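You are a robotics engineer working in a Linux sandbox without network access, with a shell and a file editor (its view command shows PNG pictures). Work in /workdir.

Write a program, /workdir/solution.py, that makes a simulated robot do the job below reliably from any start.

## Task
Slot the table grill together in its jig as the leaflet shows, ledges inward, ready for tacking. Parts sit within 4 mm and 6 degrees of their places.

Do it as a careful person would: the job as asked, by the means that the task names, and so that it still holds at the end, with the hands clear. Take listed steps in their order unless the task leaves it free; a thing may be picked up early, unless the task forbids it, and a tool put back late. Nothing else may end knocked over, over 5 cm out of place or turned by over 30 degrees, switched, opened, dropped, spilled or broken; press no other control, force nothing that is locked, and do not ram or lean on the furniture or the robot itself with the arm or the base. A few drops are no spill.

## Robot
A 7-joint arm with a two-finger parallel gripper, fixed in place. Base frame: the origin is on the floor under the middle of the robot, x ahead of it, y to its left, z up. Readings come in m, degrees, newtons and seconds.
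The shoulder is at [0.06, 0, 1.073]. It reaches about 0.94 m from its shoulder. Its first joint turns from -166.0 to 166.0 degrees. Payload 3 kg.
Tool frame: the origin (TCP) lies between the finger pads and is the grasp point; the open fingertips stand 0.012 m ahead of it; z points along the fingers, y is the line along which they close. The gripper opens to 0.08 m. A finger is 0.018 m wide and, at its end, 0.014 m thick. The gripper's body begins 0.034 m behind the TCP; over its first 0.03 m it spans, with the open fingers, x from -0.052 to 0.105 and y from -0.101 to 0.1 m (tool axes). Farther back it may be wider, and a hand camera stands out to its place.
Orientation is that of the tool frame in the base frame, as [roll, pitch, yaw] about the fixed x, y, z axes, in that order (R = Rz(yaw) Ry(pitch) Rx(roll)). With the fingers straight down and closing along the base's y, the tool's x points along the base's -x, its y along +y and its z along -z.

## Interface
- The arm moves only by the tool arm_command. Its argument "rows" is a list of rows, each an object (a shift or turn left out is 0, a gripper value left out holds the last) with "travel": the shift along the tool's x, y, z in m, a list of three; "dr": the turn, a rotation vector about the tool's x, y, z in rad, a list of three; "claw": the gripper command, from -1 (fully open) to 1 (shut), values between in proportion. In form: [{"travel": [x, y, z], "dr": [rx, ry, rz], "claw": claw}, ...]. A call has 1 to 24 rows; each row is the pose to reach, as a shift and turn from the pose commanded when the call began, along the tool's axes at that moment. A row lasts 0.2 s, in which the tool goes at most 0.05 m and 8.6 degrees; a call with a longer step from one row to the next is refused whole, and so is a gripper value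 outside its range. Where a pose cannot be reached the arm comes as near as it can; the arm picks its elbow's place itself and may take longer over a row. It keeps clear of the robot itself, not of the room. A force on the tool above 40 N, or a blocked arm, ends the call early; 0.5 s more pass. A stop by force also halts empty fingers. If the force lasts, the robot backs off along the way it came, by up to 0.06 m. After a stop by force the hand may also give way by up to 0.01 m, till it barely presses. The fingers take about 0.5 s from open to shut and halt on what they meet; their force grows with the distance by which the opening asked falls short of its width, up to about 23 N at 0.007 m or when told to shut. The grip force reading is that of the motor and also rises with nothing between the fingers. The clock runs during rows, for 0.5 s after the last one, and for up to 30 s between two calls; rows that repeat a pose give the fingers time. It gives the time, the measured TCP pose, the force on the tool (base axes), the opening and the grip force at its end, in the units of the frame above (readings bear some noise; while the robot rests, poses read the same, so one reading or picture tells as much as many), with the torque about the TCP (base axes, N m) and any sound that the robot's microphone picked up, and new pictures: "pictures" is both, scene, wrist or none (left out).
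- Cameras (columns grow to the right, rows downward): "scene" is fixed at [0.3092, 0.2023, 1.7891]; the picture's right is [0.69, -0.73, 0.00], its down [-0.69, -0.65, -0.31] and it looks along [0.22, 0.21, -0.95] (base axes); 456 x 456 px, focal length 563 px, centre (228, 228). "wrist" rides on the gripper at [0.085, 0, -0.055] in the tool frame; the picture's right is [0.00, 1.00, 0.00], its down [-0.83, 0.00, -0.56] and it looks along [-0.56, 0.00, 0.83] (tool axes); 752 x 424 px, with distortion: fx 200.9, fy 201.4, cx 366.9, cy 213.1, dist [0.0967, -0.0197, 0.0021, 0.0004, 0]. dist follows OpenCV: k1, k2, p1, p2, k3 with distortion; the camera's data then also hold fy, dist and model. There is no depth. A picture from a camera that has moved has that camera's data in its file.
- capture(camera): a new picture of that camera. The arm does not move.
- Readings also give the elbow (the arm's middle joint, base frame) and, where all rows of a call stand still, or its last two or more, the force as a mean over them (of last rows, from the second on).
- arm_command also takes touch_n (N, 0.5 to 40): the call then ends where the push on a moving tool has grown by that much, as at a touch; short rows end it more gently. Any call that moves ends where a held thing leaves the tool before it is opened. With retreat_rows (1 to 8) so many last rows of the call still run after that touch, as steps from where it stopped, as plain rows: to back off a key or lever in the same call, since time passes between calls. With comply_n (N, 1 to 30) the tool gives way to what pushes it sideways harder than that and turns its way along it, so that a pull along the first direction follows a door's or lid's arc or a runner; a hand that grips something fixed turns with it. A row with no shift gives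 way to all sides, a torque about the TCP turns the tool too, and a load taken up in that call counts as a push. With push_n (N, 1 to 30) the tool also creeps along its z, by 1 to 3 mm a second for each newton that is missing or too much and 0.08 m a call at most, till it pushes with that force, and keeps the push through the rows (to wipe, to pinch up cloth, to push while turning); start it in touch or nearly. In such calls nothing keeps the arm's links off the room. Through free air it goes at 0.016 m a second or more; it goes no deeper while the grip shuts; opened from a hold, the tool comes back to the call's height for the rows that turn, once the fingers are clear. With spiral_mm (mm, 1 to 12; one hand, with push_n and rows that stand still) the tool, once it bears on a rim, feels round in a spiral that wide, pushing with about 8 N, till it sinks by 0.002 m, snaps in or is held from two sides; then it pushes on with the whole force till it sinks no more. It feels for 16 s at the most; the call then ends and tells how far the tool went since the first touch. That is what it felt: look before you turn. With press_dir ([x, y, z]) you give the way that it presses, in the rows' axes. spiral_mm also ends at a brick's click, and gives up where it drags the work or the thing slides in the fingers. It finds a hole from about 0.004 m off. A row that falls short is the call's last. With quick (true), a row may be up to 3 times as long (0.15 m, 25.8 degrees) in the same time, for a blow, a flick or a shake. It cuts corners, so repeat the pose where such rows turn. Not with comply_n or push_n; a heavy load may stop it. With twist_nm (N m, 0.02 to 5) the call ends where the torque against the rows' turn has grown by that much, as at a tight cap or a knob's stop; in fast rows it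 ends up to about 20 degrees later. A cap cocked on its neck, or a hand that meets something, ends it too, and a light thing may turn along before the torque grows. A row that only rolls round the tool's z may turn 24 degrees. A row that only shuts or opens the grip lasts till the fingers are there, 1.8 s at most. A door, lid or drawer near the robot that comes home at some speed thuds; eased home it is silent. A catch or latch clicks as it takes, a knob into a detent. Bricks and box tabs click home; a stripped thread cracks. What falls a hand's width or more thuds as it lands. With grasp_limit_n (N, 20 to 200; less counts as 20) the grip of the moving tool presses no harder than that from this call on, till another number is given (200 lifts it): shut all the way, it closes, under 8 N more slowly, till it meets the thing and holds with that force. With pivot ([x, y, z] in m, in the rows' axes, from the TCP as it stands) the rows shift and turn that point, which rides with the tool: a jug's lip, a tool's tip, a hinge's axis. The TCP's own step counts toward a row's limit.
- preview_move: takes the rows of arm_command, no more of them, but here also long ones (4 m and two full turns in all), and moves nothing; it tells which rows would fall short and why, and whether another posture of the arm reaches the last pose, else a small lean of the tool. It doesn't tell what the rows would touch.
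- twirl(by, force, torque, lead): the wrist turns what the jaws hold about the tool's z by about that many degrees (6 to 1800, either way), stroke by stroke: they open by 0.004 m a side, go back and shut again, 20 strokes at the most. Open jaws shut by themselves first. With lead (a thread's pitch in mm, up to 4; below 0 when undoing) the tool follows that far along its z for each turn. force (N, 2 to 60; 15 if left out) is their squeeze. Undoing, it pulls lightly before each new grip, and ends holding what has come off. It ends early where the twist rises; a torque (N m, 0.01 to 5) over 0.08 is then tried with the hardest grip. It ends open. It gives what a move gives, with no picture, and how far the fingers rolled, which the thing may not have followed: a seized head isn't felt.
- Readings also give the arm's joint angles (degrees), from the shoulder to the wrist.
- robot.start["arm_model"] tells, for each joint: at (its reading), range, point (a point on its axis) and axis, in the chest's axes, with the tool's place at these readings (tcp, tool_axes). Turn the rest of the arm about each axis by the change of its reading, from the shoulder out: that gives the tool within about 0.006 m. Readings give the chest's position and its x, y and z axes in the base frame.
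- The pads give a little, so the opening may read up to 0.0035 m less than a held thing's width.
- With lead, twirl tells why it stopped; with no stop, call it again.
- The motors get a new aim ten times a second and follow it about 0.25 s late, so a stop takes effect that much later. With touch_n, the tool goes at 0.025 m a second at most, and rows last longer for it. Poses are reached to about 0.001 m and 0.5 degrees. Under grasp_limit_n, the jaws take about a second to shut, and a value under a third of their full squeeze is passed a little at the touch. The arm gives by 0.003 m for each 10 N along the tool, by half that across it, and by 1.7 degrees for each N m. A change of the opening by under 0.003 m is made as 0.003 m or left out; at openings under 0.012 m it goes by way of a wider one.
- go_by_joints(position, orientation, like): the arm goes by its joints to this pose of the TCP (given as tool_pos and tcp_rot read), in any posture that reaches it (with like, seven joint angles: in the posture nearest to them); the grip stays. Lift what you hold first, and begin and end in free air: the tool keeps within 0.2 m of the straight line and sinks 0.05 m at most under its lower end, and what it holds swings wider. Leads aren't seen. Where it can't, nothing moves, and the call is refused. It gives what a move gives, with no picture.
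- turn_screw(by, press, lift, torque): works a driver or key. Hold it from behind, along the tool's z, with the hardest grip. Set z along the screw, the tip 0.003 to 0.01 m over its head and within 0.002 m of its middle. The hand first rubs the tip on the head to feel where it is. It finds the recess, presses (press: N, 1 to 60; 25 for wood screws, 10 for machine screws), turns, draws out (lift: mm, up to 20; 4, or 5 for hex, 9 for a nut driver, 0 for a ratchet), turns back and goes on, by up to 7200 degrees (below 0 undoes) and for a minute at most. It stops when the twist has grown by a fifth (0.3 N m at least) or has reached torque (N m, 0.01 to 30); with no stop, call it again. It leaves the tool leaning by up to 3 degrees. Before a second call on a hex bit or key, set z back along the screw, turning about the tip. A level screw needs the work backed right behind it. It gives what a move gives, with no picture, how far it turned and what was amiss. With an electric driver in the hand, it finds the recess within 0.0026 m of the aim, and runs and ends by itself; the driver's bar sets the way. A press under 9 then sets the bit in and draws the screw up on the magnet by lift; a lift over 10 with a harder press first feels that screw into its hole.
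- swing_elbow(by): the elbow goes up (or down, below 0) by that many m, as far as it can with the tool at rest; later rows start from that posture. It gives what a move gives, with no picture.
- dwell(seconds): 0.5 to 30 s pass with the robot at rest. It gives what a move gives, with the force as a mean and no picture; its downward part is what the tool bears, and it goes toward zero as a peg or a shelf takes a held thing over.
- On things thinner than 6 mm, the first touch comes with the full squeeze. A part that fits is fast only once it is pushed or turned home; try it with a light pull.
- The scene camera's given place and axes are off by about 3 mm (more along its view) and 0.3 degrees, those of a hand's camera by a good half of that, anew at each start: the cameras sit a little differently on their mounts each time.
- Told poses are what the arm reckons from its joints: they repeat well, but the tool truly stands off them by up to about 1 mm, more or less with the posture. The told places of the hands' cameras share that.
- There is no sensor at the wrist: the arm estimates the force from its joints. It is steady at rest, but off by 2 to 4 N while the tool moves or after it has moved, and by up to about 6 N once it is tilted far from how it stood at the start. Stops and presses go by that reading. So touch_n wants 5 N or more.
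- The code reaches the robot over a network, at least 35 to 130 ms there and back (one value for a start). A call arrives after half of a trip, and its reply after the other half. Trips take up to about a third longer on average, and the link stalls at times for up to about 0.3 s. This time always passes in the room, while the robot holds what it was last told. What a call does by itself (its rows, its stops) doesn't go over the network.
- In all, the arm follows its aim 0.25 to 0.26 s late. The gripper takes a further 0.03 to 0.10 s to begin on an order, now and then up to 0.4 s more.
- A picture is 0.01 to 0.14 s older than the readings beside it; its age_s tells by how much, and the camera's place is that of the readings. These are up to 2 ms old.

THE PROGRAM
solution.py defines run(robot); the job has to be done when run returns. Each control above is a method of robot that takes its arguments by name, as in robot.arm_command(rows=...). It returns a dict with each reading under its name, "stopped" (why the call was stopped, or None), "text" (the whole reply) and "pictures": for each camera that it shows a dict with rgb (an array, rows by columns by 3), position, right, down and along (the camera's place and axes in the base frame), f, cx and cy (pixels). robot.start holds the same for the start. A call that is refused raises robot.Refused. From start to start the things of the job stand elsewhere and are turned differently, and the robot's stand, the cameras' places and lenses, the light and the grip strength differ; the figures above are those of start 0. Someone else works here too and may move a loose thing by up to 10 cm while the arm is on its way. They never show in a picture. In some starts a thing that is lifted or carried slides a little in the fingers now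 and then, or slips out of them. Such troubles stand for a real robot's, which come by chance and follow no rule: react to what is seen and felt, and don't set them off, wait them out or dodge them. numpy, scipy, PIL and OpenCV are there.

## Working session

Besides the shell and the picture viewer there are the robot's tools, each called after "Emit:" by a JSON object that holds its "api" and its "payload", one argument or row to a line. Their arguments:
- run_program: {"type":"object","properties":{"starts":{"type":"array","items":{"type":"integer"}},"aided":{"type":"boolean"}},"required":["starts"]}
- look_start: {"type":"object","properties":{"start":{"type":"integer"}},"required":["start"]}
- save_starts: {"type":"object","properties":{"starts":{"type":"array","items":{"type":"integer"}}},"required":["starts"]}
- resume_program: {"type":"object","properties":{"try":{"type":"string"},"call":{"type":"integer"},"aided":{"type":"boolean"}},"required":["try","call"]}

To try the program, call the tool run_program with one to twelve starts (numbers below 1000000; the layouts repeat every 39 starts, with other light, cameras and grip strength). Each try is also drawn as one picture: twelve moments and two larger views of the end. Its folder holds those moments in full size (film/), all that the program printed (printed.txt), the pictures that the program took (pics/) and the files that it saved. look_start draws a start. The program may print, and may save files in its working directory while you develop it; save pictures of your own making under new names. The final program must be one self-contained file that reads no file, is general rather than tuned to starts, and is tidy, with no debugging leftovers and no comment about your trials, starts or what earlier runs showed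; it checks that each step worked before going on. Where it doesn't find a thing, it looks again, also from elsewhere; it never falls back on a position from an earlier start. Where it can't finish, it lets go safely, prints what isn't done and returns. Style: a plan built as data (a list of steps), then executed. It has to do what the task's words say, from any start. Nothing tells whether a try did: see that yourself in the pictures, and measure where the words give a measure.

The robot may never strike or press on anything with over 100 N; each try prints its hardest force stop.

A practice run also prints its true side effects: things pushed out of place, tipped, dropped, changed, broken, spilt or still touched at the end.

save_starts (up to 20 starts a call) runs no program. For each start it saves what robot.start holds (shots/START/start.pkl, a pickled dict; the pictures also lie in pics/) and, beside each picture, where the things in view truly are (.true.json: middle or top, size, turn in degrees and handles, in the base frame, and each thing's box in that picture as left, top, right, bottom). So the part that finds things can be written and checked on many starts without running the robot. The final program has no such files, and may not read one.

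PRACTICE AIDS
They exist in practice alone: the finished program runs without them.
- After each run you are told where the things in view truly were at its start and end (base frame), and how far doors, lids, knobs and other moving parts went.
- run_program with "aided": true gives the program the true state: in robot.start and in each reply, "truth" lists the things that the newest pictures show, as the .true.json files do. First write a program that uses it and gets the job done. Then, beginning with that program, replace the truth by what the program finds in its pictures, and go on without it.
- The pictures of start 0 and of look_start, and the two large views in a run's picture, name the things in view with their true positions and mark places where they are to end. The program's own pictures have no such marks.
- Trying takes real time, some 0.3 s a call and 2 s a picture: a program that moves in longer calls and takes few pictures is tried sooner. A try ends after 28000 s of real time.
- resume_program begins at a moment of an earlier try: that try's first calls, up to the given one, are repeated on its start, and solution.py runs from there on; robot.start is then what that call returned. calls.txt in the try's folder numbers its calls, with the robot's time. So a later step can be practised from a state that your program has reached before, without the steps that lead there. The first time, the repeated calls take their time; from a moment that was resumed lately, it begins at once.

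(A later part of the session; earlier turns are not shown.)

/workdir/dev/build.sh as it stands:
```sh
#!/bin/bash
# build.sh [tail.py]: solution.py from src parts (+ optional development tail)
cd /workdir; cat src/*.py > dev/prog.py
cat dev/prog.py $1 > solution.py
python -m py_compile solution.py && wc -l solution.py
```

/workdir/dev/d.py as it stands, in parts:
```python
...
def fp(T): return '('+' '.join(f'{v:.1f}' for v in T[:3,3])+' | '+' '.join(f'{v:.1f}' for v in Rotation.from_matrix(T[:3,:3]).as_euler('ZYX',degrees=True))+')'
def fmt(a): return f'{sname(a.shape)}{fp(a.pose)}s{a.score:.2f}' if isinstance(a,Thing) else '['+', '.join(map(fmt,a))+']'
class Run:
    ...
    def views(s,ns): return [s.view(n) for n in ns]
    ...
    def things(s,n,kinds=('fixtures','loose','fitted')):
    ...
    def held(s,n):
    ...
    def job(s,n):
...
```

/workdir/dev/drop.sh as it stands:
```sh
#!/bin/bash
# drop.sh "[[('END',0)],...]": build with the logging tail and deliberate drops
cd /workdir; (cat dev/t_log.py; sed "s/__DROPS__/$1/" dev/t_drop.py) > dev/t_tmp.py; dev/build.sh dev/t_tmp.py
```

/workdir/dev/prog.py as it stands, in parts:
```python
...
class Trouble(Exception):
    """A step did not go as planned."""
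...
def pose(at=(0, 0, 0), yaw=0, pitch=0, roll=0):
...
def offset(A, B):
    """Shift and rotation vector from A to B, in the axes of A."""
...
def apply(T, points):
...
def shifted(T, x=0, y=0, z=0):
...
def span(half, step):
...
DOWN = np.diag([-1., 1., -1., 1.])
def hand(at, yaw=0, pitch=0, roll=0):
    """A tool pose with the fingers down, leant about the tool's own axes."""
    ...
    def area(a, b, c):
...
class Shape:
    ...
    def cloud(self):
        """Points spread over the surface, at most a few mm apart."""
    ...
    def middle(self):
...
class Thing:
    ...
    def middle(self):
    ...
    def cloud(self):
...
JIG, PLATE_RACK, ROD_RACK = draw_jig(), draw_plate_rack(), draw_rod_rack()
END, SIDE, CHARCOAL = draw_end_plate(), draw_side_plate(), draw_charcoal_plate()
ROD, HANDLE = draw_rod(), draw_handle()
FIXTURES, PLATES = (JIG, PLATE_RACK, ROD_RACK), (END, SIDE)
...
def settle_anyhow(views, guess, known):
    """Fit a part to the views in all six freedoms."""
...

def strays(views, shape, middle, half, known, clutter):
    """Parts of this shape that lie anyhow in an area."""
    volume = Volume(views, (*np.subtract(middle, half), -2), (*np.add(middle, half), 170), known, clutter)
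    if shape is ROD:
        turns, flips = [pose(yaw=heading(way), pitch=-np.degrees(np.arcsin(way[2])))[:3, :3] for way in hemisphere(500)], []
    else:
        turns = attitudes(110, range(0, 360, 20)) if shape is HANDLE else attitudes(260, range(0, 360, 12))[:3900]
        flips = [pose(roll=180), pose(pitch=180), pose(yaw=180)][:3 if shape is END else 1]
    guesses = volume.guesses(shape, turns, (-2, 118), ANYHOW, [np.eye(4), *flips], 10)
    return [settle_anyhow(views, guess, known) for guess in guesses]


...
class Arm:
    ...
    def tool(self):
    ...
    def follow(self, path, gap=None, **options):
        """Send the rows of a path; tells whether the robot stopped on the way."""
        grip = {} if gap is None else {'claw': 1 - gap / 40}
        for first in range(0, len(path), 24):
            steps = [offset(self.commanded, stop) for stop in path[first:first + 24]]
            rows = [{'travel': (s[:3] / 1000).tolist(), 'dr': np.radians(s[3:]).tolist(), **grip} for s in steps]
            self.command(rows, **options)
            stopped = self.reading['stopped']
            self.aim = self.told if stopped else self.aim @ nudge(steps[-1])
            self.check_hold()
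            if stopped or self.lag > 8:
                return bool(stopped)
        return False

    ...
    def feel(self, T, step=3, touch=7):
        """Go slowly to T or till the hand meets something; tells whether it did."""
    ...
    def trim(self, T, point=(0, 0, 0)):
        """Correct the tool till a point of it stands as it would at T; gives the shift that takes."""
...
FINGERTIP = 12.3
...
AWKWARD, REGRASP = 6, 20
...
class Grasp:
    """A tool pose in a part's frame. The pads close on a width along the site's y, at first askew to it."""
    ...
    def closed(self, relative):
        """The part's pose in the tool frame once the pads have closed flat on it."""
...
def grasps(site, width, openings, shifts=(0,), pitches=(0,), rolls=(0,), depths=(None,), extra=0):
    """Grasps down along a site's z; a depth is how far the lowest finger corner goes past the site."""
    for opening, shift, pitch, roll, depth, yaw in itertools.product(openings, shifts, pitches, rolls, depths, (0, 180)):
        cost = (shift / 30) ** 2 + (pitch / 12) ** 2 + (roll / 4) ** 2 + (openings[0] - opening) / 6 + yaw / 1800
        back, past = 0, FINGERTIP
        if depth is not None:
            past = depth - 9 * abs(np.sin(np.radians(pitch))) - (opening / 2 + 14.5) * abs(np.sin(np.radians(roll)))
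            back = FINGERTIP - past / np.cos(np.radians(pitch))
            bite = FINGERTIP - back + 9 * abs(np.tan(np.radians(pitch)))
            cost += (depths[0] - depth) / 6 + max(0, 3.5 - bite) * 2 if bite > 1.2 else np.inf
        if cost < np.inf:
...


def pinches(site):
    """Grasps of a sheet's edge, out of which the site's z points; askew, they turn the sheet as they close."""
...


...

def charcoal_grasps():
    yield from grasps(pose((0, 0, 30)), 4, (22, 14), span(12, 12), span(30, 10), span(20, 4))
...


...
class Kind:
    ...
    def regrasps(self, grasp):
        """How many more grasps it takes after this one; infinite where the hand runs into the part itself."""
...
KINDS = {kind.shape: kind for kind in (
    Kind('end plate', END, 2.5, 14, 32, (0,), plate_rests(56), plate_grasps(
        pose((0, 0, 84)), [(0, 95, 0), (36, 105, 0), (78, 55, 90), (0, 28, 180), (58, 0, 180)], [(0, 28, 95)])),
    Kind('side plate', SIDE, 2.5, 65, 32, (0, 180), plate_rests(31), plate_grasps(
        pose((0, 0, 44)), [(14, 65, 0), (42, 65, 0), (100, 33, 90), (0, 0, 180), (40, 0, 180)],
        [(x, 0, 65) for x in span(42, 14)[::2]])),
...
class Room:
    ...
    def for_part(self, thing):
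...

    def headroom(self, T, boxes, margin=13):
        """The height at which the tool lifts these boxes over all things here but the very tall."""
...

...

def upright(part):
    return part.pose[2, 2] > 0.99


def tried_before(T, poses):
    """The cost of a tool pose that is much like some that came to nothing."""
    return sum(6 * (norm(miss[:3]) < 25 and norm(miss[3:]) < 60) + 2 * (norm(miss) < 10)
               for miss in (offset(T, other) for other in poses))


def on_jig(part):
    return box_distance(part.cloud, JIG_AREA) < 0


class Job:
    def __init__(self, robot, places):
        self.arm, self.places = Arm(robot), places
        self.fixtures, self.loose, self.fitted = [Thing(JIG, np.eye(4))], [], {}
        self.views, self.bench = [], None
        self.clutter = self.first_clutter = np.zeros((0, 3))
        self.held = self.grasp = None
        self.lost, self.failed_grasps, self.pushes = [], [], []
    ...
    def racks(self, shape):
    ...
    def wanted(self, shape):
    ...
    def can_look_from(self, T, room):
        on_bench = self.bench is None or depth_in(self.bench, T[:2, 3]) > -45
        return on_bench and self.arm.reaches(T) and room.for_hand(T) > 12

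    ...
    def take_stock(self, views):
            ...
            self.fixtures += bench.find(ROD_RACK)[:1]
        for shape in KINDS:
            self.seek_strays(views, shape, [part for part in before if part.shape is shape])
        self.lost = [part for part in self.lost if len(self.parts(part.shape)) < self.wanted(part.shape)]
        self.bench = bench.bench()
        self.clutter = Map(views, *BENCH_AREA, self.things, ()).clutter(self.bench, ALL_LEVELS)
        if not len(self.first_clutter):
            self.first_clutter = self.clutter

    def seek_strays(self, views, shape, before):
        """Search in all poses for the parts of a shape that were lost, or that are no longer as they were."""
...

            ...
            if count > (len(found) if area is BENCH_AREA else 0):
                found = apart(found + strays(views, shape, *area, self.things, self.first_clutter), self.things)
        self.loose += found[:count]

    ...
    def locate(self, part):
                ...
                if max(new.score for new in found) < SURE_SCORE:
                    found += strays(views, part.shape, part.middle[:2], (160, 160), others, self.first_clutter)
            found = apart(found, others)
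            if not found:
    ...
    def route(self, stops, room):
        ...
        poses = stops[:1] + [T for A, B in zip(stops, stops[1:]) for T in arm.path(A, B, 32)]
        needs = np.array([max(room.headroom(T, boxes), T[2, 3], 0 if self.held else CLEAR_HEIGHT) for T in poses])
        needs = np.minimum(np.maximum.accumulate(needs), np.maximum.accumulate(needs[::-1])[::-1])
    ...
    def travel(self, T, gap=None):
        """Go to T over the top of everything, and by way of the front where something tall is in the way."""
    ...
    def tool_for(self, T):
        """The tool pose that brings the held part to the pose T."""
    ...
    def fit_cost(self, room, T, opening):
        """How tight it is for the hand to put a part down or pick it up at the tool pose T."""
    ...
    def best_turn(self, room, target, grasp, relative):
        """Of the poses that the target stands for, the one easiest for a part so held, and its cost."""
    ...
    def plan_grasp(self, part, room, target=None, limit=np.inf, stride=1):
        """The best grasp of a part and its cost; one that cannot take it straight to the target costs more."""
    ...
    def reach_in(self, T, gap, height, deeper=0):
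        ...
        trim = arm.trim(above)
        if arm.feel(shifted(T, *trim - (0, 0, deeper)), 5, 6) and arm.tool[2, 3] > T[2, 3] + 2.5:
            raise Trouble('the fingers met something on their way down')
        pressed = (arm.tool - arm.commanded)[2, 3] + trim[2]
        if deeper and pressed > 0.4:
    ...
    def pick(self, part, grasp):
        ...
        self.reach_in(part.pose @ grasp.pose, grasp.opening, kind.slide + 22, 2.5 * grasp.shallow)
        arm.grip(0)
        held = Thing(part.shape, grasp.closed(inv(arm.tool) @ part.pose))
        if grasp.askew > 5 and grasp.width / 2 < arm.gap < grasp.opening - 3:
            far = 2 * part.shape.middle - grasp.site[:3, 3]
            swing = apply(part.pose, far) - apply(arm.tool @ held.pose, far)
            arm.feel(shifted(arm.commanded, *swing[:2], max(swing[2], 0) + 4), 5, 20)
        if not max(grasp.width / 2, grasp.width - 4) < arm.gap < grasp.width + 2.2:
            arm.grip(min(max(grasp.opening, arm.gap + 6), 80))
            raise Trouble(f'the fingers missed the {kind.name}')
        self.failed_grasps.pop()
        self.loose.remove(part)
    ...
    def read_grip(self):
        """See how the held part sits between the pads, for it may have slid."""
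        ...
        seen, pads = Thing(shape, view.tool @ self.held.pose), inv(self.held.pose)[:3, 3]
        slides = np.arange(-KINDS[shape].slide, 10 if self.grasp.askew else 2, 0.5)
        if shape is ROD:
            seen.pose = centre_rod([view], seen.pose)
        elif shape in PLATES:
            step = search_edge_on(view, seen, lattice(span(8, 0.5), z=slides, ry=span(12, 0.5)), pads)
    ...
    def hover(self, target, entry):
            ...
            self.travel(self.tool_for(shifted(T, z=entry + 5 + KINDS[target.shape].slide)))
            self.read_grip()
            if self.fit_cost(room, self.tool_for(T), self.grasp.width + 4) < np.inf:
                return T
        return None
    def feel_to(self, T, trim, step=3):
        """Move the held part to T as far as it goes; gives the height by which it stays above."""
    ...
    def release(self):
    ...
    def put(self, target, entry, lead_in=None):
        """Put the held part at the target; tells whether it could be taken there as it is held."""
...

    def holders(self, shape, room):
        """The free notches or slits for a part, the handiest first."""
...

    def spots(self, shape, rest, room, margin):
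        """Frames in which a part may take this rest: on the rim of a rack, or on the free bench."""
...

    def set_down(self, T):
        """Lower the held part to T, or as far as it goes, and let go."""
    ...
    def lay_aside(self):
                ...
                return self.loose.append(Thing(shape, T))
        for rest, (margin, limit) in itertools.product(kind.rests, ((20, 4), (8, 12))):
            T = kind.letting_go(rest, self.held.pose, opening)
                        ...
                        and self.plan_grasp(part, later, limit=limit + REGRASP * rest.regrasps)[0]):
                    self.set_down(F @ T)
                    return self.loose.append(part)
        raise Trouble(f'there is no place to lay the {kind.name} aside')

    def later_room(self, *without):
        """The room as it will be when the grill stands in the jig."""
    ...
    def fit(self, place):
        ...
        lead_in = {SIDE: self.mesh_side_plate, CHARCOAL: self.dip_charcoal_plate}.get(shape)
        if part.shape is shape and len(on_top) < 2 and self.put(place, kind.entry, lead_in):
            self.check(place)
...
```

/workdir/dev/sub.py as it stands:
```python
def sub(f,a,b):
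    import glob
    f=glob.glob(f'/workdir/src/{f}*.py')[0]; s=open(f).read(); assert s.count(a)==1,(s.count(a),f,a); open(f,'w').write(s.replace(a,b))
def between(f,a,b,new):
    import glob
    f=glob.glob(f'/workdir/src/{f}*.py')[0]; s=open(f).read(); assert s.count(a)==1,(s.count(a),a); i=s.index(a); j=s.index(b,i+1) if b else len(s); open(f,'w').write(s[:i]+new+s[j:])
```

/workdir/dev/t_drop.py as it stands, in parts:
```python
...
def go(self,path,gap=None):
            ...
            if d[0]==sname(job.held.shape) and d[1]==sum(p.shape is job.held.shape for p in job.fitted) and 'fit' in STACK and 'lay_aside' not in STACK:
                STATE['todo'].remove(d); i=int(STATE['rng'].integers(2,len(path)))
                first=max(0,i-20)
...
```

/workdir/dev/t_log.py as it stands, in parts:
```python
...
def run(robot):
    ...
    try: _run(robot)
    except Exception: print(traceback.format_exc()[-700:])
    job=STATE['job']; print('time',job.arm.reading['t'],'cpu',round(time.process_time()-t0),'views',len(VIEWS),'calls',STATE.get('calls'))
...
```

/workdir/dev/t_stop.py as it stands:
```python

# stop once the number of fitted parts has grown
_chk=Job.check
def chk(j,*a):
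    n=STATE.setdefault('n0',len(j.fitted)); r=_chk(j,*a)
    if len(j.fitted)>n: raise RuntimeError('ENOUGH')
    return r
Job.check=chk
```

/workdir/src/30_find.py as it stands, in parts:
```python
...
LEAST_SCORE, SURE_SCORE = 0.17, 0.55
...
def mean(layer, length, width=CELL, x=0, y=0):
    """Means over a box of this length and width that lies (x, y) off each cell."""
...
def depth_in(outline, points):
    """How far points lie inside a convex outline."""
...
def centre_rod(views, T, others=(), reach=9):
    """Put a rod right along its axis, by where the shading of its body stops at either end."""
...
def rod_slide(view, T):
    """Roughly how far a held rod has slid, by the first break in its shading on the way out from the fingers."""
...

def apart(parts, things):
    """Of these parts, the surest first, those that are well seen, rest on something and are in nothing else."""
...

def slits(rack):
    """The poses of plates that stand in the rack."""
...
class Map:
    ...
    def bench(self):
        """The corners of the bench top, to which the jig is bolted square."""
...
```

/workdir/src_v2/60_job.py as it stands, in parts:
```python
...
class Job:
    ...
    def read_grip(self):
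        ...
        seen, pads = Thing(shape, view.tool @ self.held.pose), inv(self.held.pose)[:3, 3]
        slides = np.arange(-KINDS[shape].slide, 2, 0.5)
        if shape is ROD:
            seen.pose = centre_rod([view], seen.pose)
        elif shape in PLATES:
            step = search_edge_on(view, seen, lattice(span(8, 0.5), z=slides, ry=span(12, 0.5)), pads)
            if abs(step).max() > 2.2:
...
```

View /workdir/v/a.png

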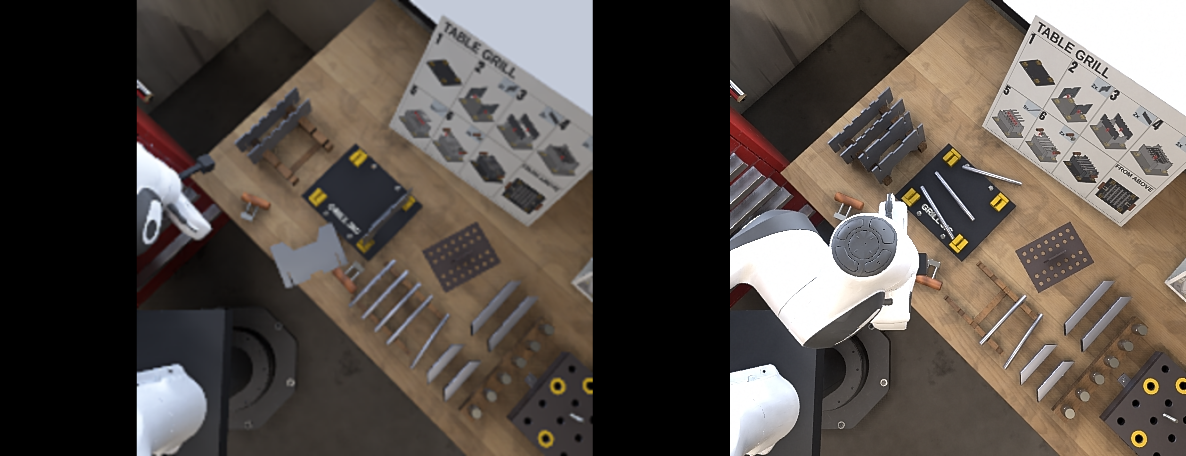

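```bash
cd /workdir/dev; python - <<'E'
from sub import *
# finding
between('30',"def apart(","def slits(",'''def upright(part):
    return part.pose[2, 2] > 0.99


def apart(parts, things):
    """Of these parts, the surest first, those that are well seen, rest on something and are in nothing else."""
    kept = []
    for part in sorted(parts, key=lambda part: -part.score):
        tree = cKDTree(np.vstack([thing.cloud for thing in (*things, *kept)]))
        gaps, gaps_lifted = (tree.query(part.cloud[::3] + (0, 0, lift))[0] for lift in (0, 2.5))
        twin = any(other.shape is part.shape and cKDTree(other.cloud).query(part.cloud[::9])[0].mean() < 5
                   for other in (*things, *kept))
        sunk = part.cloud[:, 2].min() < -4 or min(np.mean(gaps < 1.5), np.mean(gaps_lifted < 1.5)) > 0.2
        rests = part.cloud[:, 2].min() < 30 or gaps.min() < 5
        least = 0.5 if part.shape is ROD else LEAST_SCORE if upright(part) else 0.42
        if part.score > least and rests and not twin and not sunk:
            kept.append(part)
    return kept


''')
sub('60','''def upright(part):
    return part.pose[2, 2] > 0.99


''','')
sub('35','def strays(views, shape, middle, half, known, clutter):\n    """Parts of this shape that lie anyhow in an area."""','def strays(views, shape, middle, half, known, clutter, bench):\n    """Parts of this shape that lie anyhow in an area of the bench."""')
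sub('35',"for guess in guesses]\n","for guess in guesses if depth_in(bench, guess.middle[:2]) > -5]\n") if 0 else None
sub('35',"return [settle_anyhow(views, guess, known) for guess in guesses]","return [settle_anyhow(views, guess, known) for guess in guesses if depth_in(bench, guess.middle[:2]) > -5]")
sub('60',"""        for shape in KINDS:
            self.seek_strays(""","""        self.bench = bench.bench()
        for shape in KINDS:
            self.seek_strays(""")
sub('60',"""        self.bench = bench.bench()
        self.clutter = Map""","""        self.clutter = Map""")
sub('60',"""                found = apart(found + strays(views, shape, *area, self.things, self.first_clutter), self.things)
""","""                found += strays(views, shape, *area, self.things, self.first_clutter, self.bench)
                found = apart(found, self.things)
""")
sub('60',"found += strays(views, part.shape, part.middle[:2], (160, 160), others, self.first_clutter)","found += strays(views, part.shape, part.middle[:2], (160, 160), others, self.first_clutter, self.bench)")
sub('60',"T[:2, 3]) > -45","T[:2, 3]) > -10")
# arm: a gap for each row
sub('40','''        grip = {} if gap is None else {'claw': 1 - gap / 40}
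        for first in range(0, len(path), 24):
            steps = [offset(self.commanded, stop) for stop in path[first:first + 24]]
            rows = [{'travel': (s[:3] / 1000).tolist(), 'dr': np.radians(s[3:]).tolist(), **grip} for s in steps]
''','''        grips = [{} if each is None else {'claw': 1 - float(each) / 40} for each in np.broadcast_to(gap, len(path))]
        for first in range(0, len(path), 24):
            steps = [offset(self.commanded, stop) for stop in path[first:first + 24]]
            rows = [{'travel': (step[:3] / 1000).tolist(), 'dr': np.radians(step[3:]).tolist(), **grip}
                    for step, grip in zip(steps, grips[first:])]
''')
sub('40','"""Send the rows of a path; tells whether the robot stopped on the way."""','"""Send the rows of a path, with one gap for all or one for each; tells whether the robot stopped on the way."""')
# grasps
sub('50',"bite = FINGERTIP - back + 9 * abs(np.tan(np.radians(pitch)))","bite = FINGERTIP - back + 9 * abs(np.tan(np.radians(pitch))) - width / 2 * abs(np.sin(np.radians(roll)))")
between('50',"def pinches(site):","def charcoal_grasps",'''def pinches(site, most=63, aside=0):
    """Grasps of a sheet's edge, out of which the site's z points; askew, they turn the sheet as they close."""
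    for bite, pitch, askew, yaw in itertools.product((20, 13, 8), span(30, 15), (*span(50, 10), 57, -57, 63, -63), (0, 180)):
        turn = np.radians(abs(askew))
        opening = max(16, bite * np.tan(turn) + 4 / np.cos(turn) + 4)
        edge = (0, np.sign(askew) * (4 - opening / 2) * min(abs(askew) / 30, 1), FINGERTIP - bite)
        slipping = (askew / 45) ** 2 * (2 + (20 - bite) ** 2 / 10 + abs(aside) / 10)
        if abs(askew) <= most:
            yield Grasp(site @ hand((0, 0, 0), yaw, pitch, askew) @ inv(pose(edge)), site, 3, opening,
                        AWKWARD + (20 - bite) / 4 + (pitch / 20) ** 2 + slipping, askew=abs(askew))


def plate_grasps(site, edges, across):
    """The usual grasp, pinches at edges (x, z, turn), and grasps from edge to edge (x, low z, high z)."""
    yield from grasps(site, 3, (16, 12))
    for (x, z, turn), side in itertools.product(edges, (1, -1)):
        yield from pinches(pose((side * x, 0, z), pitch=side * turn), 30 if turn else 63, x) if x or side > 0 else ()
    for (x, low, high), roll in itertools.product(across, (90, -90)):
        site, width = pose((x, 0, (low + high) / 2), roll=roll) @ pose((0, 0, 1.5)), high - low
        yield from grasps(site, width, (80, width + 8), (0,), span(30, 10), (0,), (7.5, 4.4, 2), AWKWARD + abs(x) / 14)
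        for lean in (5, -5, 10, -10):
            yield from grasps(site, width, (80,), (0,), span(20, 10), (lean,), 1.6 * abs(lean) + np.array([6, 4, 2]),
                              AWKWARD + abs(x) / 14 - lean ** 2 / 25)


''')
# job
between('60',"        if arm.feel(shifted(T, *trim - (0, 0, deeper)), 5, 6)","        pressed =","""        stages = [(3, 5), (-deeper, 1)] if deeper else [(0, 5)]
        if any(arm.feel(shifted(T, *trim + (0, 0, z)), step, 6) for z, step in stages) and arm.tool[2, 3] > T[2, 3] + 2.5:
            raise Trouble('the fingers met something on their way down')
""")
between('60',"        arm.grip(0)\n        held = Thing","        if not max(grasp.width / 2","""        held = Thing(part.shape, grasp.closed(inv(arm.tool) @ part.pose))
        if grasp.askew:
            far = 2 * part.shape.middle - grasp.site[:3, 3]
            swing = apply(part.pose, far) - apply(arm.tool @ held.pose, far)
            path = [arm.commanded] * 2 + arm.path(arm.commanded, shifted(arm.commanded, *swing[:2], max(swing[2], 0) + 4), 4)
            gaps = grasp.opening - 12 - 7 * np.maximum(np.arange(len(path)) - 2, 0)
            arm.follow(path, gaps * (gaps > 12))
        arm.grip(0)
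""")
sub('60',"""        slides = np.arange(-KINDS[shape].slide, 10 if self.grasp.askew else 2, 0.5)
        if shape is ROD:
            seen.pose = centre_rod([view], seen.pose)
""","""        slides = np.arange(-KINDS[shape].slide, 2, 0.5)
        if shape is ROD:
            slide = rod_slide(view, seen.pose)
            seen.pose = centre_rod([view], seen.pose @ pose((slide * (abs(slide) > 9), 0, 0)))
""")
sub('60',"""            self.read_grip()
            if self.fit_cost(room, self.tool_for(T), self.grasp.width + 4) < np.inf:
""","""            before = self.held
            self.read_grip()
            unsure = target.shape is ROD and norm(self.held.at - before.at) > 9
            if not unsure and self.fit_cost(room, self.tool_for(T), self.grasp.width + 4) < np.inf:
""")
sub('60',"needs = np.array([max(room.headroom(T, boxes), T[2, 3]","margin = 38 if self.held and self.grasp.askew else 13\n        needs = np.array([max(room.headroom(T, boxes, margin), T[2, 3]")
sub('50',"def headroom(self, T, boxes, margin=13):","def headroom(self, T, boxes, margin):")
between('60',"    def holders(self","    def spots(self",'''    def notches(self, room):
        """The free places for a rod in its rack, the handiest first."""
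        notches = [rack.pose @ pose((0, y, 20)) for rack in self.racks(ROD_RACK) for y in span(80, 40)]
        for T, x in itertools.product(sorted(notches, key=lambda T: abs(norm(T[:2, 3]) - 250)), (0, 13, -13)):
            if room.for_part(Thing(ROD, shifted(T, z=10) @ pose((x, 0, 0)))) > 4.5:
                yield Thing(ROD, T @ pose((x, 0, 0)))

    def best_slit(self, room):
        """The pose in a free slit of the rack that is easiest for the held plate, or None."""
        plates = [Thing(self.held.shape, T @ pose(yaw=turn))
                  for rack in self.racks(PLATE_RACK) for T in slits(rack) for turn in (0, 180)]
        options = [self.best_turn(room, plate, self.grasp, self.held.pose) for plate in plates
                   if room.for_part(Thing(plate.shape, shifted(plate.pose, z=30))) > 6]
        T, cost = min(options, key=lambda option: option[1], default=(None, np.inf))
        return T if cost < np.inf else None

''')
between('60',"    def set_down(self","        for rest, (margin, limit)",'''    def set_down(self, T, part, above, past):
        """Lower the held part from above T till it touches, and leave it to settle as this part."""
        self.travel(self.tool_for(shifted(T, z=above + KINDS[part.shape].slide)))
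        self.feel_to(shifted(T, z=-past), self.arm.trim(self.arm.commanded))
        self.loose.append(part)
        self.release()

    def lay_aside(self):
        """Put the held part down where it is easy to take up again, as nearly the right way up as the grasp allows."""
        shape, room = self.held.shape, self.room()
        kind, opening, later = KINDS[shape], self.grasp.width + 6, room if shape in PLATES else self.later_room()
        for rod in self.notches(room) if shape is ROD else ():
            if self.put(rod, 8):
                return self.loose.append(rod)
        if shape in PLATES and (T := self.best_slit(room)) is not None:
            return self.set_down(T, Thing(shape, T), 35, 15)
''')
sub('60',"""                    self.set_down(F @ T)
                    return self.loose.append(part)
""","""                    return self.set_down(F @ T, part, 12, 3)
""")
sub('60',"if part.shape is shape and len(on_top) < 2 and self.put(","if part.shape is shape and len(on_top) < 2 and not self.grasp.askew and self.put(")
E
./build.sh; cat > a_.py <<'E'
from d import *
r=Run('020_start1'); j=r.job(170)
part=[t for t in j.loose if t.shape is END][0]; room=j.room(part); print(fmt(part))
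t0=time.time(); g,c=j.plan_grasp(part,room); print(fp(g.pose@DOWN),g.width,g.opening,g.askew,g.cost,c,KINDS[END].regrasps(g),fp(part.pose@g.pose@DOWN),time.time()-t0)
for T in (pose((-150,60,1.5),80,roll=90),pose((-200,60,1.5),80,roll=-90)):
    p=Thing(SIDE,T); g,c=j.plan_grasp(p,room); print(fp(g.pose@DOWN),g.width,g.opening,g.askew,g.cost,c,KINDS[SIDE].regrasps(g),fp(T@g.pose@DOWN))
print({k.name:len(k.grasps) for k in KINDS.values()})
r=Run('020_start3'); vs=r.views(range(105,122)); th=r.things(121,['fixtures','fitted'])
print(fmt(apart(strays(vs,ROD,(7,0),(200,200),th,r.raw[121]['first_clutter'],r.d['bench']),th)))
E
python a_.py
```

```text
2192 solution.py
END(-122.9 60.1 22.3 | 129.6 -0.2 -101.2)s0.00
(0.0 -8.5 60.9 | 0.0 0.0 95.0) 67 80 0 9.568577390254504 30.4124855203936 1 (-170.1 21.0 18.9 | 129.6 -0.2 -6.2) 0.1834428310394287Traceback (most recent call last):
  File "/workdir/dev/a_.py", line 6, in <module>
    p=Thing(SIDE,T); g,c=j.plan_grasp(p,room); print(fp(g.pose@DOWN),g.width,g.opening,g.askew,g.cost,c,KINDS[SIDE].regrasps(g),fp(T@g.pose@DOWN))
                                                        ^^^^^^
AttributeError: 'NoneType' object has no attribute 'pose'
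```

```bash
cd /workdir/dev; sed -i 's/pose((-150,60,1.5),80,roll=90),pose((-200,60,1.5),80,roll=-90)/pose((-200,60,1.5),85,roll=90),pose((-140,60,1.5),85,roll=-90)/' a_.py; python a_.py
```

```text
END(-122.9 60.1 22.3 | 129.6 -0.2 -101.2)s0.00
(0.0 -8.5 60.9 | 0.0 0.0 95.0) 67 80 0 9.568577390254504 30.4124855203936 1 (-170.1 21.0 18.9 | 129.6 -0.2 -6.2) 0.19370675086975098
(14.0 11.8 32.5 | 0.0 0.0 -90.0) 65 80 0 10.916666666666666 30.916666666666664 1 (-166.4 71.1 13.3 | 85.0 0.0 0.0)
(-14.0 -11.8 32.5 | 0.0 0.0 90.0) 65 80 0 10.916666666666666 30.916666666666664 1 (-173.6 48.9 13.3 | 85.0 0.0 0.0)
{'end plate': 2812, 'side plate': 4486, 'charcoal plate': 2724, 'rod': 9720, 'handle': 992}
[ROD(5.2 0.3 89.0 | -0.0 -21.0 0.0)s0.94]
```

```bash
cd /workdir; sed -i "s/i=int(STATE\['rng'\].integers(2,len(path)))/i=int(STATE['rng'].integers(max(2,len(path)\/\/4),len(path)))/" dev/t_drop.py; cat >> dev/t_drop.py <<'E'
_chk=Job.check
def chk(j,place,*a):
    r=_chk(j,place,*a)
    if r and STATE.get('todo')==[] and not any(not upright(p) and p.shape is not ROD for p in j.loose) and not j.lost and not j.wanted(place.shape): print('ENOUGH'); raise SystemExit
    return r
Job.check=chk
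E
sed -i 's/    except Exception: print(traceback.format_exc()\[-700:\])/    except SystemExit: pass\n    except Exception: print(traceback.format_exc()[-700:])/' dev/t_log.py; sed -i 's/raise RuntimeError(.ENOUGH.)/print("ENOUGH"); raise SystemExit/' dev/t_stop.py; dev/drop.sh "[[('END',0)],[('END',1)],[('SIDE',0)],[('SIDE',1)]]"
```

```text
2306 solution.py
```

Emit:
{"api": "run_program", "payload": {
  "starts": [15,16,17,18,19,21,23,26],
  "aided": true
}}

```text
start 15: the program ran to its end; ended at 774 s after 280 calls; force stops 0; side effects: none; picture: runs/022_start15/film.png
truly, at the start (base frame, m): end plate middle [0.322, 0.675, 0.798], turned 45.0 degrees; side plate middle [0.26, 0.737, 0.778], turned 45.0 degrees; grill handle middle [0.284, 0.52, 0.752], turned -44.0 degrees; end plate middle [0.353, 0.644, 0.798], turned 45.0 degrees; side plate middle [0.291, 0.706, 0.778], turned 45.0 degrees; grill handle middle [0.354, 0.425, 0.752], turned 87.0 degrees; charcoal plate middle [0.715, 0.411, 0.754], turned 153.0 degrees; grill rod middle [0.416, 0.284, 0.745], turned -50.0 degrees; grill rod middle [0.483, 0.558, 0.753], turned -48.0 degrees; grill rod middle [0.562, 0.286, 0.76], turned 45.0 degrees; grill rod middle [0.576, 0.476, 0.753], turned -125.0 degrees; grill rod middle [0.619, 0.23, 0.76], turned 45.0 degrees; locating peg middle [0.721, 0.064, 0.772], turned -45.0 degrees; short mitred tube middle [0.663, 0.165, 0.75], turned 45.0 degrees; short mitred tube middle [0.699, 0.128, 0.75], turned 45.0 degrees; locating peg middle [0.755, 0.098, 0.772], turned -45.0 degrees
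truly, at the end (base frame, m): end plate middle [0.322, 0.675, 0.798], turned 45.0 degrees; side plate middle [0.26, 0.737, 0.778], turned 45.0 degrees; grill handle middle [0.284, 0.52, 0.752], turned -44.0 degrees; end plate middle [0.487, 0.537, 0.763], turned 55.0 degrees; side plate middle [0.291, 0.706, 0.778], turned 45.0 degrees; grill handle middle [0.354, 0.425, 0.752], turned 87.0 degrees; charcoal plate middle [0.715, 0.411, 0.754], turned 153.0 degrees; grill rod middle [0.416, 0.284, 0.745], turned -50.0 degrees; grill rod middle [0.591, 0.259, 0.76], turned -135.0 degrees; grill rod middle [0.562, 0.286, 0.76], turned 45.0 degrees; grill rod middle [0.534, 0.316, 0.76], turned -135.0 degrees; grill rod middle [0.619, 0.23, 0.76], turned 45.0 degrees; leaflet middle [0.711, 0.773, 0.873], turned -48.0 degrees; long mitred tube middle [0.786, 0.288, 0.75], turned 45.0 degrees; short mitred tube middle [0.663, 0.165, 0.75], turned 45.0 degrees
DROP ['END', 0] (-0.8 -70.1 59.0 | -0.0 0.0 0.0)
fit the right end plate: dropped on purpose
fit the right end plate: the fingers missed the end plate
fit the right end plate: the fingers missed the end plate
fit the right end plate: the end plate is not where it was
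fit the right end plate: the end plate is not where it was
fit the right end plate: the fingers missed the end plate
fit the right end plate: the fingers missed the end plate
fit the right end plate: the end plate is not where it was
fit the right end plate: there is no place to lay the end plate aside
empty the hand: there is no place to lay the end plate aside
empty the hand: there is no place to lay the end plate aside
empty the hand: there is no place to lay the end plate aside
empty the hand: there is no place to lay the end plate aside
empty the hand: there is no place to lay the end plate aside
empty the hand: there is no place to lay the end plate aside
empty the hand: there is no place to lay the end plate aside
empty the hand: there is no place to lay the end plate aside
Not done: empty the hand, fit the right end plate, fit the left end plate, fit the far side plate, fit the near side plate, fit the charcoal plate, fit rod 1, fit rod 2, fit rod 3, fit rod 4, fit rod 5, fit the right handle, fit the left handle, check the grill
time 773.8 cpu 557 views 99 calls 279

start 16: the program ran to its end; ended at 536 s after 211 calls; force stops 0; side effects: none; picture: runs/022_start16/film.png
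truly, at the start (base frame, m): end plate middle [0.181, 0.533, 0.798], turned 45.0 degrees; side plate middle [0.119, 0.595, 0.778], turned 45.0 degrees; grill handle middle [0.105, 0.4, 0.752], turned 155.0 degrees; end plate middle [0.211, 0.503, 0.798], turned 45.0 degrees; side plate middle [0.149, 0.565, 0.778], turned 45.0 degrees; grill handle middle [0.244, 0.236, 0.752], turned 42.0 degrees; charcoal plate middle [0.547, 0.331, 0.754], turned -129.0 degrees; grill rod middle [0.336, 0.416, 0.753], turned -15.0 degrees; grill rod middle [0.295, 0.322, 0.753], turned -66.0 degrees; grill rod middle [0.421, 0.145, 0.76], turned 45.0 degrees; grill rod middle [0.425, 0.206, 0.759], turned 40.0 degrees; grill rod middle [0.55, 0.08, 0.745], turned -8.0 degrees; leaflet middle [0.418, 0.631, 0.873], turned -43.0 degrees
truly, at the end (base frame, m): end plate middle [0.292, 0.45, 0.8], turned -135.0 degrees; side plate middle [0.122, 0.599, 0.778], turned 45.0 degrees; grill handle middle [0.105, 0.4, 0.752], turned 155.0 degrees; end plate middle [0.394, 0.349, 0.8], turned 45.0 degrees; side plate middle [0.149, 0.564, 0.778], turned 45.0 degrees; grill handle middle [0.244, 0.236, 0.752], turned 42.0 degrees; charcoal plate middle [0.547, 0.331, 0.754], turned -129.0 degrees; grill rod middle [0.45, 0.116, 0.76], turned -135.0 degrees; grill rod middle [0.365, 0.202, 0.76], turned -135.0 degrees; grill rod middle [0.42, 0.145, 0.76], turned 45.0 degrees; grill rod middle [0.426, 0.205, 0.759], turned 40.0 degrees; grill rod middle [0.55, 0.08, 0.745], turned -8.0 degrees; leaflet middle [0.418, 0.631, 0.873], turned -43.0 degrees; long mitred tube middle [0.639, 0.157, 0.75], turned 50.0 degrees
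DROP ['END', 1] (-16.2 178.2 85.3 | -93.5 -0.2 0.1)
fit the left end plate: dropped on purpose
fit the left end plate: the fingers met something on their way down
fit the left end plate: the arm does not reach that far
fit the left end plate: the fingers met something on their way down
fit the left end plate: the fingers met something on their way down
fit the left end plate: the fingers met something on their way down
ENOUGH
time 536.4 cpu 224 views 61 calls 210

start 17: the program ran to its end; ended at 474 s after 189 calls; force stops 0; side effects: none; picture: runs/022_start17/film.png
truly, at the start (base frame, m): end plate middle [0.505, 0.049, 0.798], turned 0.0 degrees; side plate middle [0.505, 0.137, 0.778], turned 0.0 degrees; grill handle middle [0.356, -0.004, 0.752], turned 113.0 degrees; end plate middle [0.505, 0.006, 0.798], turned 0.0 degrees; side plate middle [0.505, 0.094, 0.778], turned 0.0 degrees; grill handle middle [0.344, -0.113, 0.752], turned 72.0 degrees; charcoal plate middle [0.602, -0.406, 0.754], turned 86.0 degrees; grill rod middle [0.288, -0.304, 0.745], turned 86.0 degrees; grill rod middle [0.415, -0.352, 0.748], turned -119.0 degrees; grill rod middle [0.566, -0.16, 0.753], turned 159.0 degrees; grill rod middle [0.491, -0.54, 0.745], turned 5.0 degrees; grill rod middle [0.4, -0.475, 0.76], turned 0.0 degrees
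truly, at the end (base frame, m): end plate middle [0.525, -0.086, 0.8], turned -180.0 degrees; side plate middle [0.466, -0.16, 0.82], turned -90.0 degrees; grill handle middle [0.356, -0.004, 0.752], turned 113.0 degrees; end plate middle [0.525, -0.234, 0.8], turned 0.0 degrees; side plate middle [0.585, -0.16, 0.82], turned 90.0 degrees; grill handle middle [0.344, -0.113, 0.752], turned 72.0 degrees; charcoal plate middle [0.602, -0.406, 0.754], turned 86.0 degrees; grill rod middle [0.288, -0.304, 0.745], turned 86.0 degrees; grill rod middle [0.415, -0.352, 0.748], turned -119.0 degrees; grill rod middle [0.401, -0.394, 0.76], turned 0.0 degrees; grill rod middle [0.491, -0.54, 0.745], turned 5.0 degrees; grill rod middle [0.4, -0.475, 0.76], turned 0.0 degrees; leaflet middle [0.825, -0.238, 0.873], turned -100.0 degrees; long mitred tube middle [0.548, -0.562, 0.75], turned 0.0 degrees
DROP ['SIDE', 1] (-43.3 123.4 126.2 | 90.0 0.0 0.0)
fit the near side plate: dropped on purpose
ENOUGH
time 474.3 cpu 191 views 56 calls 188

start 18: the program ran to its end; ended at 286 s after 114 calls; force stops 0; side effects: none; picture: runs/022_start18/film.png
truly, at the start (base frame, m): end plate middle [0.322, 0.604, 0.798], turned 45.0 degrees; side plate middle [0.26, 0.666, 0.778], turned 45.0 degrees; grill handle middle [0.315, 0.41, 0.752], turned 23.0 degrees; end plate middle [0.353, 0.573, 0.798], turned 45.0 degrees; side plate middle [0.291, 0.636, 0.778], turned 45.0 degrees; grill handle middle [0.406, 0.291, 0.752], turned -168.0 degrees; charcoal plate middle [0.677, 0.341, 0.754], turned -65.0 degrees; grill rod middle [0.506, 0.272, 0.76], turned 45.0 degrees; grill rod middle [0.488, 0.461, 0.753], turned 175.0 degrees; grill rod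 middle [0.562, 0.216, 0.76], turned 45.0 degrees; grill rod middle [0.59, 0.187, 0.76], turned 45.0 degrees; grill rod middle [0.725, 0.21, 0.745], turned -146.0 degrees; short mitred tube middle [0.699, 0.057, 0.75], turned 45.0 degrees; short mitred tube middle [0.693, 0.129, 0.75], turned 47.0 degrees; locating peg middle [0.721, -0.007, 0.772], turned -45.0 degrees; locating peg middle [0.755, 0.027, 0.772], turned -45.0 degrees
truly, at the end (base frame, m): end plate middle [0.433, 0.521, 0.8], turned -135.0 degrees; side plate middle [0.26, 0.666, 0.778], turned 45.0 degrees; grill handle middle [0.315, 0.41, 0.752], turned 23.0 degrees; end plate middle [0.535, 0.419, 0.8], turned 45.0 degrees; side plate middle [0.291, 0.636, 0.778], turned 45.0 degrees; grill handle middle [0.406, 0.291, 0.752], turned -168.0 degrees; charcoal plate middle [0.677, 0.341, 0.754], turned -65.0 degrees; grill rod middle [0.506, 0.272, 0.76], turned 45.0 degrees; grill rod middle [0.535, 0.243, 0.76], turned 45.0 degrees; grill rod middle [0.562, 0.216, 0.76], turned 45.0 degrees; grill rod middle [0.59, 0.187, 0.76], turned 45.0 degrees; grill rod middle [0.725, 0.21, 0.745], turned -146.0 degrees; leaflet middle [0.772, 0.571, 0.873], turned -46.0 degrees
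DROP ['END', 0] (-0.0 -80.0 59.0 | 0.0 0.0 0.0)
fit the right end plate: dropped on purpose
ENOUGH
time 285.8 cpu 157 views 43 calls 113

start 19: the program ran to its end; ended at 738 s after 273 calls; force stops 0; side effects: none; picture: runs/022_start19/film.png
truly, at the start (base frame, m): end plate middle [0.605, 0.049, 0.798], turned 0.0 degrees; side plate middle [0.605, 0.137, 0.778], turned 0.0 degrees; grill handle middle [0.45, -0.098, 0.752], turned -62.0 degrees; end plate middle [0.605, 0.006, 0.798], turned 0.0 degrees; side plate middle [0.605, 0.094, 0.778], turned 0.0 degrees; grill handle middle [0.456, -0.232, 0.752], turned 93.0 degrees; charcoal plate middle [0.709, -0.413, 0.754], turned 179.0 degrees; grill rod middle [0.5, -0.315, 0.76], turned 0.0 degrees; grill rod middle [0.5, -0.355, 0.76], turned 0.0 degrees; grill rod middle [0.5, -0.395, 0.76], turned 0.0 degrees; grill rod middle [0.559, -0.504, 0.745], turned -7.0 degrees; grill rod middle [0.645, -0.157, 0.753], turned -74.0 degrees
truly, at the end (base frame, m): end plate middle [0.605, 0.049, 0.798], turned 0.0 degrees; side plate middle [0.605, 0.137, 0.778], turned 0.0 degrees; grill handle middle [0.45, -0.098, 0.752], turned -62.0 degrees; end plate middle [0.489, -0.3, 0.768], turned 176.0 degrees; side plate middle [0.605, 0.094, 0.778], turned 0.0 degrees; grill handle middle [0.454, -0.188, 0.752], turned 27.0 degrees; charcoal plate middle [0.709, -0.413, 0.754], turned 179.0 degrees; grill rod middle [0.5, -0.356, 0.76], turned 0.0 degrees; grill rod middle [0.5, -0.395, 0.76], turned 0.0 degrees; grill rod middle [0.559, -0.504, 0.745], turned -7.0 degrees; grill rod middle [0.5, -0.435, 0.76], turned 180.0 degrees; short mitred tube middle [0.485, -0.552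, 0.75], turned 0.0 degrees; long mitred tube middle [0.66, -0.552, 0.75], turned 0.0 degrees; short mitred tube middle [0.485, -0.604, 0.75], turned 0.0 degrees; long mitred tube middle [0.66, -0.604, 0.75], turned 0.0 degrees; locating peg middle [0.503, -0.665, 0.772], turned -90.0 degrees
DROP ['END', 0] (-9.4 29.4 53.4 | 0.0 0.0 0.0)
fit the right end plate: dropped on purpose
fit the right end plate: the end plate is not where it was
fit the right end plate: the part slipped out of the fingers
fit the right end plate: the end plate is not where it was
fit the right end plate: there is no place to lay the end plate aside
empty the hand: there is no place to lay the end plate aside
empty the hand: there is no place to lay the end plate aside
empty the hand: there is no place to lay the end plate aside
empty the hand: there is no place to lay the end plate aside
empty the hand: there is no place to lay the end plate aside
empty the hand: there is no place to lay the end plate aside
empty the hand: there is no place to lay the end plate aside
empty the hand: there is no place to lay the end plate aside
Not done: empty the hand, fit the right end plate, fit the left end plate, fit the far side plate, fit the near side plate, fit the charcoal plate, fit rod 1, fit rod 2, fit rod 3, fit rod 4, fit rod 5, fit the right handle, fit the left handle, check the grill
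time 738.3 cpu 569 views 96 calls 272

start 21: the program ran to its end; ended at 766 s after 321 calls; force stops 0; side effects: none; picture: runs/022_start21/film.png
truly, at the start (base frame, m): end plate middle [0.555, 0.099, 0.798], turned 0.0 degrees; side plate middle [0.555, 0.187, 0.778], turned 0.0 degrees; grill handle middle [0.387, 0.105, 0.752], turned -42.0 degrees; end plate middle [0.555, 0.056, 0.798], turned 0.0 degrees; side plate middle [0.555, 0.144, 0.778], turned 0.0 degrees; grill handle middle [0.416, -0.178, 0.752], turned 85.0 degrees; charcoal plate middle [0.622, -0.338, 0.754], turned 175.0 degrees; grill rod middle [0.693, -0.123, 0.751], turned 170.0 degrees; grill rod middle [0.349, -0.225, 0.745], turned 91.0 degrees; grill rod middle [0.577, -0.101, 0.753], turned 82.0 degrees; grill rod middle [0.45, -0.385, 0.76], turned 0.0 degrees; grill rod middle [0.692, -0.446, 0.745], turned -15.0 degrees; short mitred tube middle [0.435, -0.554, 0.75], turned 0.0 degrees; locating peg middle [0.405, -0.615, 0.772], turned -90.0 degrees; locating peg middle [0.453, -0.615, 0.772], turned -90.0 degrees; locating peg middle [0.501, -0.615, 0.772], turned -90.0 degrees
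truly, at the end (base frame, m): end plate middle [0.449, -0.28, 0.758], turned 0.0 degrees; side plate middle [0.555, 0.187, 0.778], turned 0.0 degrees; grill handle middle [0.387, 0.105, 0.752], turned -42.0 degrees; end plate middle [0.575, -0.181, 0.8], turned 0.0 degrees; side plate middle [0.555, 0.144, 0.778], turned 0.0 degrees; grill handle middle [0.419, -0.11, 0.752], turned 0.0 degrees; charcoal plate middle [0.622, -0.338, 0.754], turned 175.0 degrees; grill rod middle [0.452, -0.306, 0.76], turned 0.0 degrees; grill rod middle [0.349, -0.225, 0.745], turned 91.0 degrees; grill rod middle [0.45, -0.344, 0.76], turned 0.0 degrees; grill rod middle [0.45, -0.385, 0.76], turned 0.0 degrees; grill rod middle [0.692, -0.446, 0.745], turned -15.0 degrees; short mitred tube middle [0.56, -0.486, 0.75], turned 1.0 degrees; short mitred tube middle [0.435, -0.554, 0.75], turned 0.0 degrees; long mitred tube middle [0.61, -0.554, 0.75], turned 0.0 degrees; locating peg middle [0.453, -0.615, 0.772], turned -90.0 degrees
DROP ['END', 1] (-1.3 87.8 59.0 | 180.0 0.0 0.0)
fit the left end plate: dropped on purpose
Not done: fit the left end plate, fit the far side plate, fit the near side plate, fit the charcoal plate, fit rod 1, fit rod 2, fit rod 3, fit rod 4, fit rod 5, fit the right handle, fit the left handle, check the grill
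time 765.9 cpu 282 views 73 calls 320

start 23: the program ran to its end; ended at 524 s after 198 calls; force stops 0; side effects: none; picture: runs/022_start23/film.png
truly, at the start (base frame, m): end plate middle [0.555, 0.099, 0.798], turned 0.0 degrees; side plate middle [0.555, 0.187, 0.778], turned 0.0 degrees; grill handle middle [0.402, 0.052, 0.752], turned -20.0 degrees; end plate middle [0.555, 0.056, 0.798], turned 0.0 degrees; side plate middle [0.555, 0.144, 0.778], turned 0.0 degrees; grill handle middle [0.379, -0.108, 0.752], turned -174.0 degrees; charcoal plate middle [0.672, -0.385, 0.754], turned 85.0 degrees; grill rod middle [0.45, -0.265, 0.76], turned 0.0 degrees; grill rod middle [0.469, -0.083, 0.745], turned 94.0 degrees; grill rod middle [0.45, -0.345, 0.76], turned 0.0 degrees; grill rod middle [0.422, -0.454, 0.745], turned -160.0 degrees; grill rod middle [0.587, -0.209, 0.753], turned -60.0 degrees
truly, at the end (base frame, m): end plate middle [0.575, -0.037, 0.8], turned -180.0 degrees; side plate middle [0.555, 0.187, 0.778], turned 0.0 degrees; grill handle middle [0.402, 0.052, 0.752], turned -20.0 degrees; end plate middle [0.575, -0.184, 0.8], turned 0.0 degrees; side plate middle [0.555, 0.144, 0.778], turned 0.0 degrees; grill handle middle [0.379, -0.108, 0.752], turned -174.0 degrees; charcoal plate middle [0.672, -0.385, 0.754], turned 85.0 degrees; grill rod middle [0.45, -0.265, 0.76], turned 0.0 degrees; grill rod middle [0.556, -0.321, 0.745], turned 90.0 degrees; grill rod middle [0.45, -0.345, 0.76], turned 0.0 degrees; grill rod middle [0.422, -0.454, 0.745], turned -160.0 degrees; grill rod middle [0.45, -0.306, 0.76], turned -180.0 degrees; leaflet middle [0.787, -0.076, 0.873], turned -89.0 degrees
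DROP ['END', 0] (-13.0 92.5 52.6 | -0.0 -0.1 -0.0)
fit the right end plate: dropped on purpose
ENOUGH
time 524.4 cpu 251 views 58 calls 197

start 26: the program ran to its end; ended at 373 s after 155 calls; force stops 0; side effects: none; picture: runs/022_start26/film.png
truly, at the start (base frame, m): end plate middle [0.322, 0.604, 0.798], turned 45.0 degrees; side plate middle [0.26, 0.666, 0.778], turned 45.0 degrees; grill handle middle [0.245, 0.475, 0.752], turned -55.0 degrees; end plate middle [0.353, 0.573, 0.798], turned 45.0 degrees; side plate middle [0.291, 0.636, 0.778], turned 45.0 degrees; grill handle middle [0.367, 0.342, 0.752], turned -92.0 degrees; charcoal plate middle [0.738, 0.333, 0.754], turned 121.0 degrees; grill rod middle [0.473, 0.151, 0.745], turned 135.0 degrees; grill rod middle [0.499, 0.467, 0.753], turned 104.0 degrees; grill rod middle [0.562, 0.216, 0.76], turned 45.0 degrees; grill rod middle [0.59, 0.187, 0.76], turned 45.0 degrees; grill rod middle [0.653, 0.155, 0.745], turned 37.0 degrees; short mitred tube middle [0.663, 0.094, 0.75], turned 45.0 degrees; short mitred tube middle [0.699, 0.057, 0.75], turned 45.0 degrees; locating peg middle [0.721, -0.007, 0.772], turned -45.0 degrees; locating peg middle [0.755, 0.027, 0.772], turned -45.0 degrees
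truly, at the end (base frame, m): end plate middle [0.432, 0.522, 0.801], turned -135.0 degrees; side plate middle [0.442, 0.428, 0.82], turned 135.0 degrees; grill handle middle [0.245, 0.475, 0.752], turned -55.0 degrees; end plate middle [0.537, 0.418, 0.801], turned 45.0 degrees; side plate middle [0.527, 0.513, 0.82], turned 135.0 degrees; grill handle middle [0.367, 0.342, 0.752], turned -92.0 degrees; charcoal plate middle [0.738, 0.333, 0.754], turned 121.0 degrees; grill rod middle [0.473, 0.151, 0.745], turned 135.0 degrees; grill rod middle [0.534, 0.244, 0.76], turned 45.0 degrees; grill rod middle [0.562, 0.216, 0.76], turned 45.0 degrees; grill rod middle [0.59, 0.187, 0.76], turned 45.0 degrees; grill rod middle [0.653, 0.155, 0.745], turned 37.0 degrees; leaflet middle [0.621, 0.707, 0.873], turned -52.0 degrees; long mitred tube middle [0.786, 0.218, 0.75], turned 45.0 degrees; short mitred tube middle [0.663, 0.094, 0.75], turned 45.0 degrees
DROP ['SIDE', 0] (60.0 0.0 150.0 | 90.0 0.0 0.0)
fit the far side plate: dropped on purpose
ENOUGH
time 372.7 cpu 179 views 51 calls 154
```

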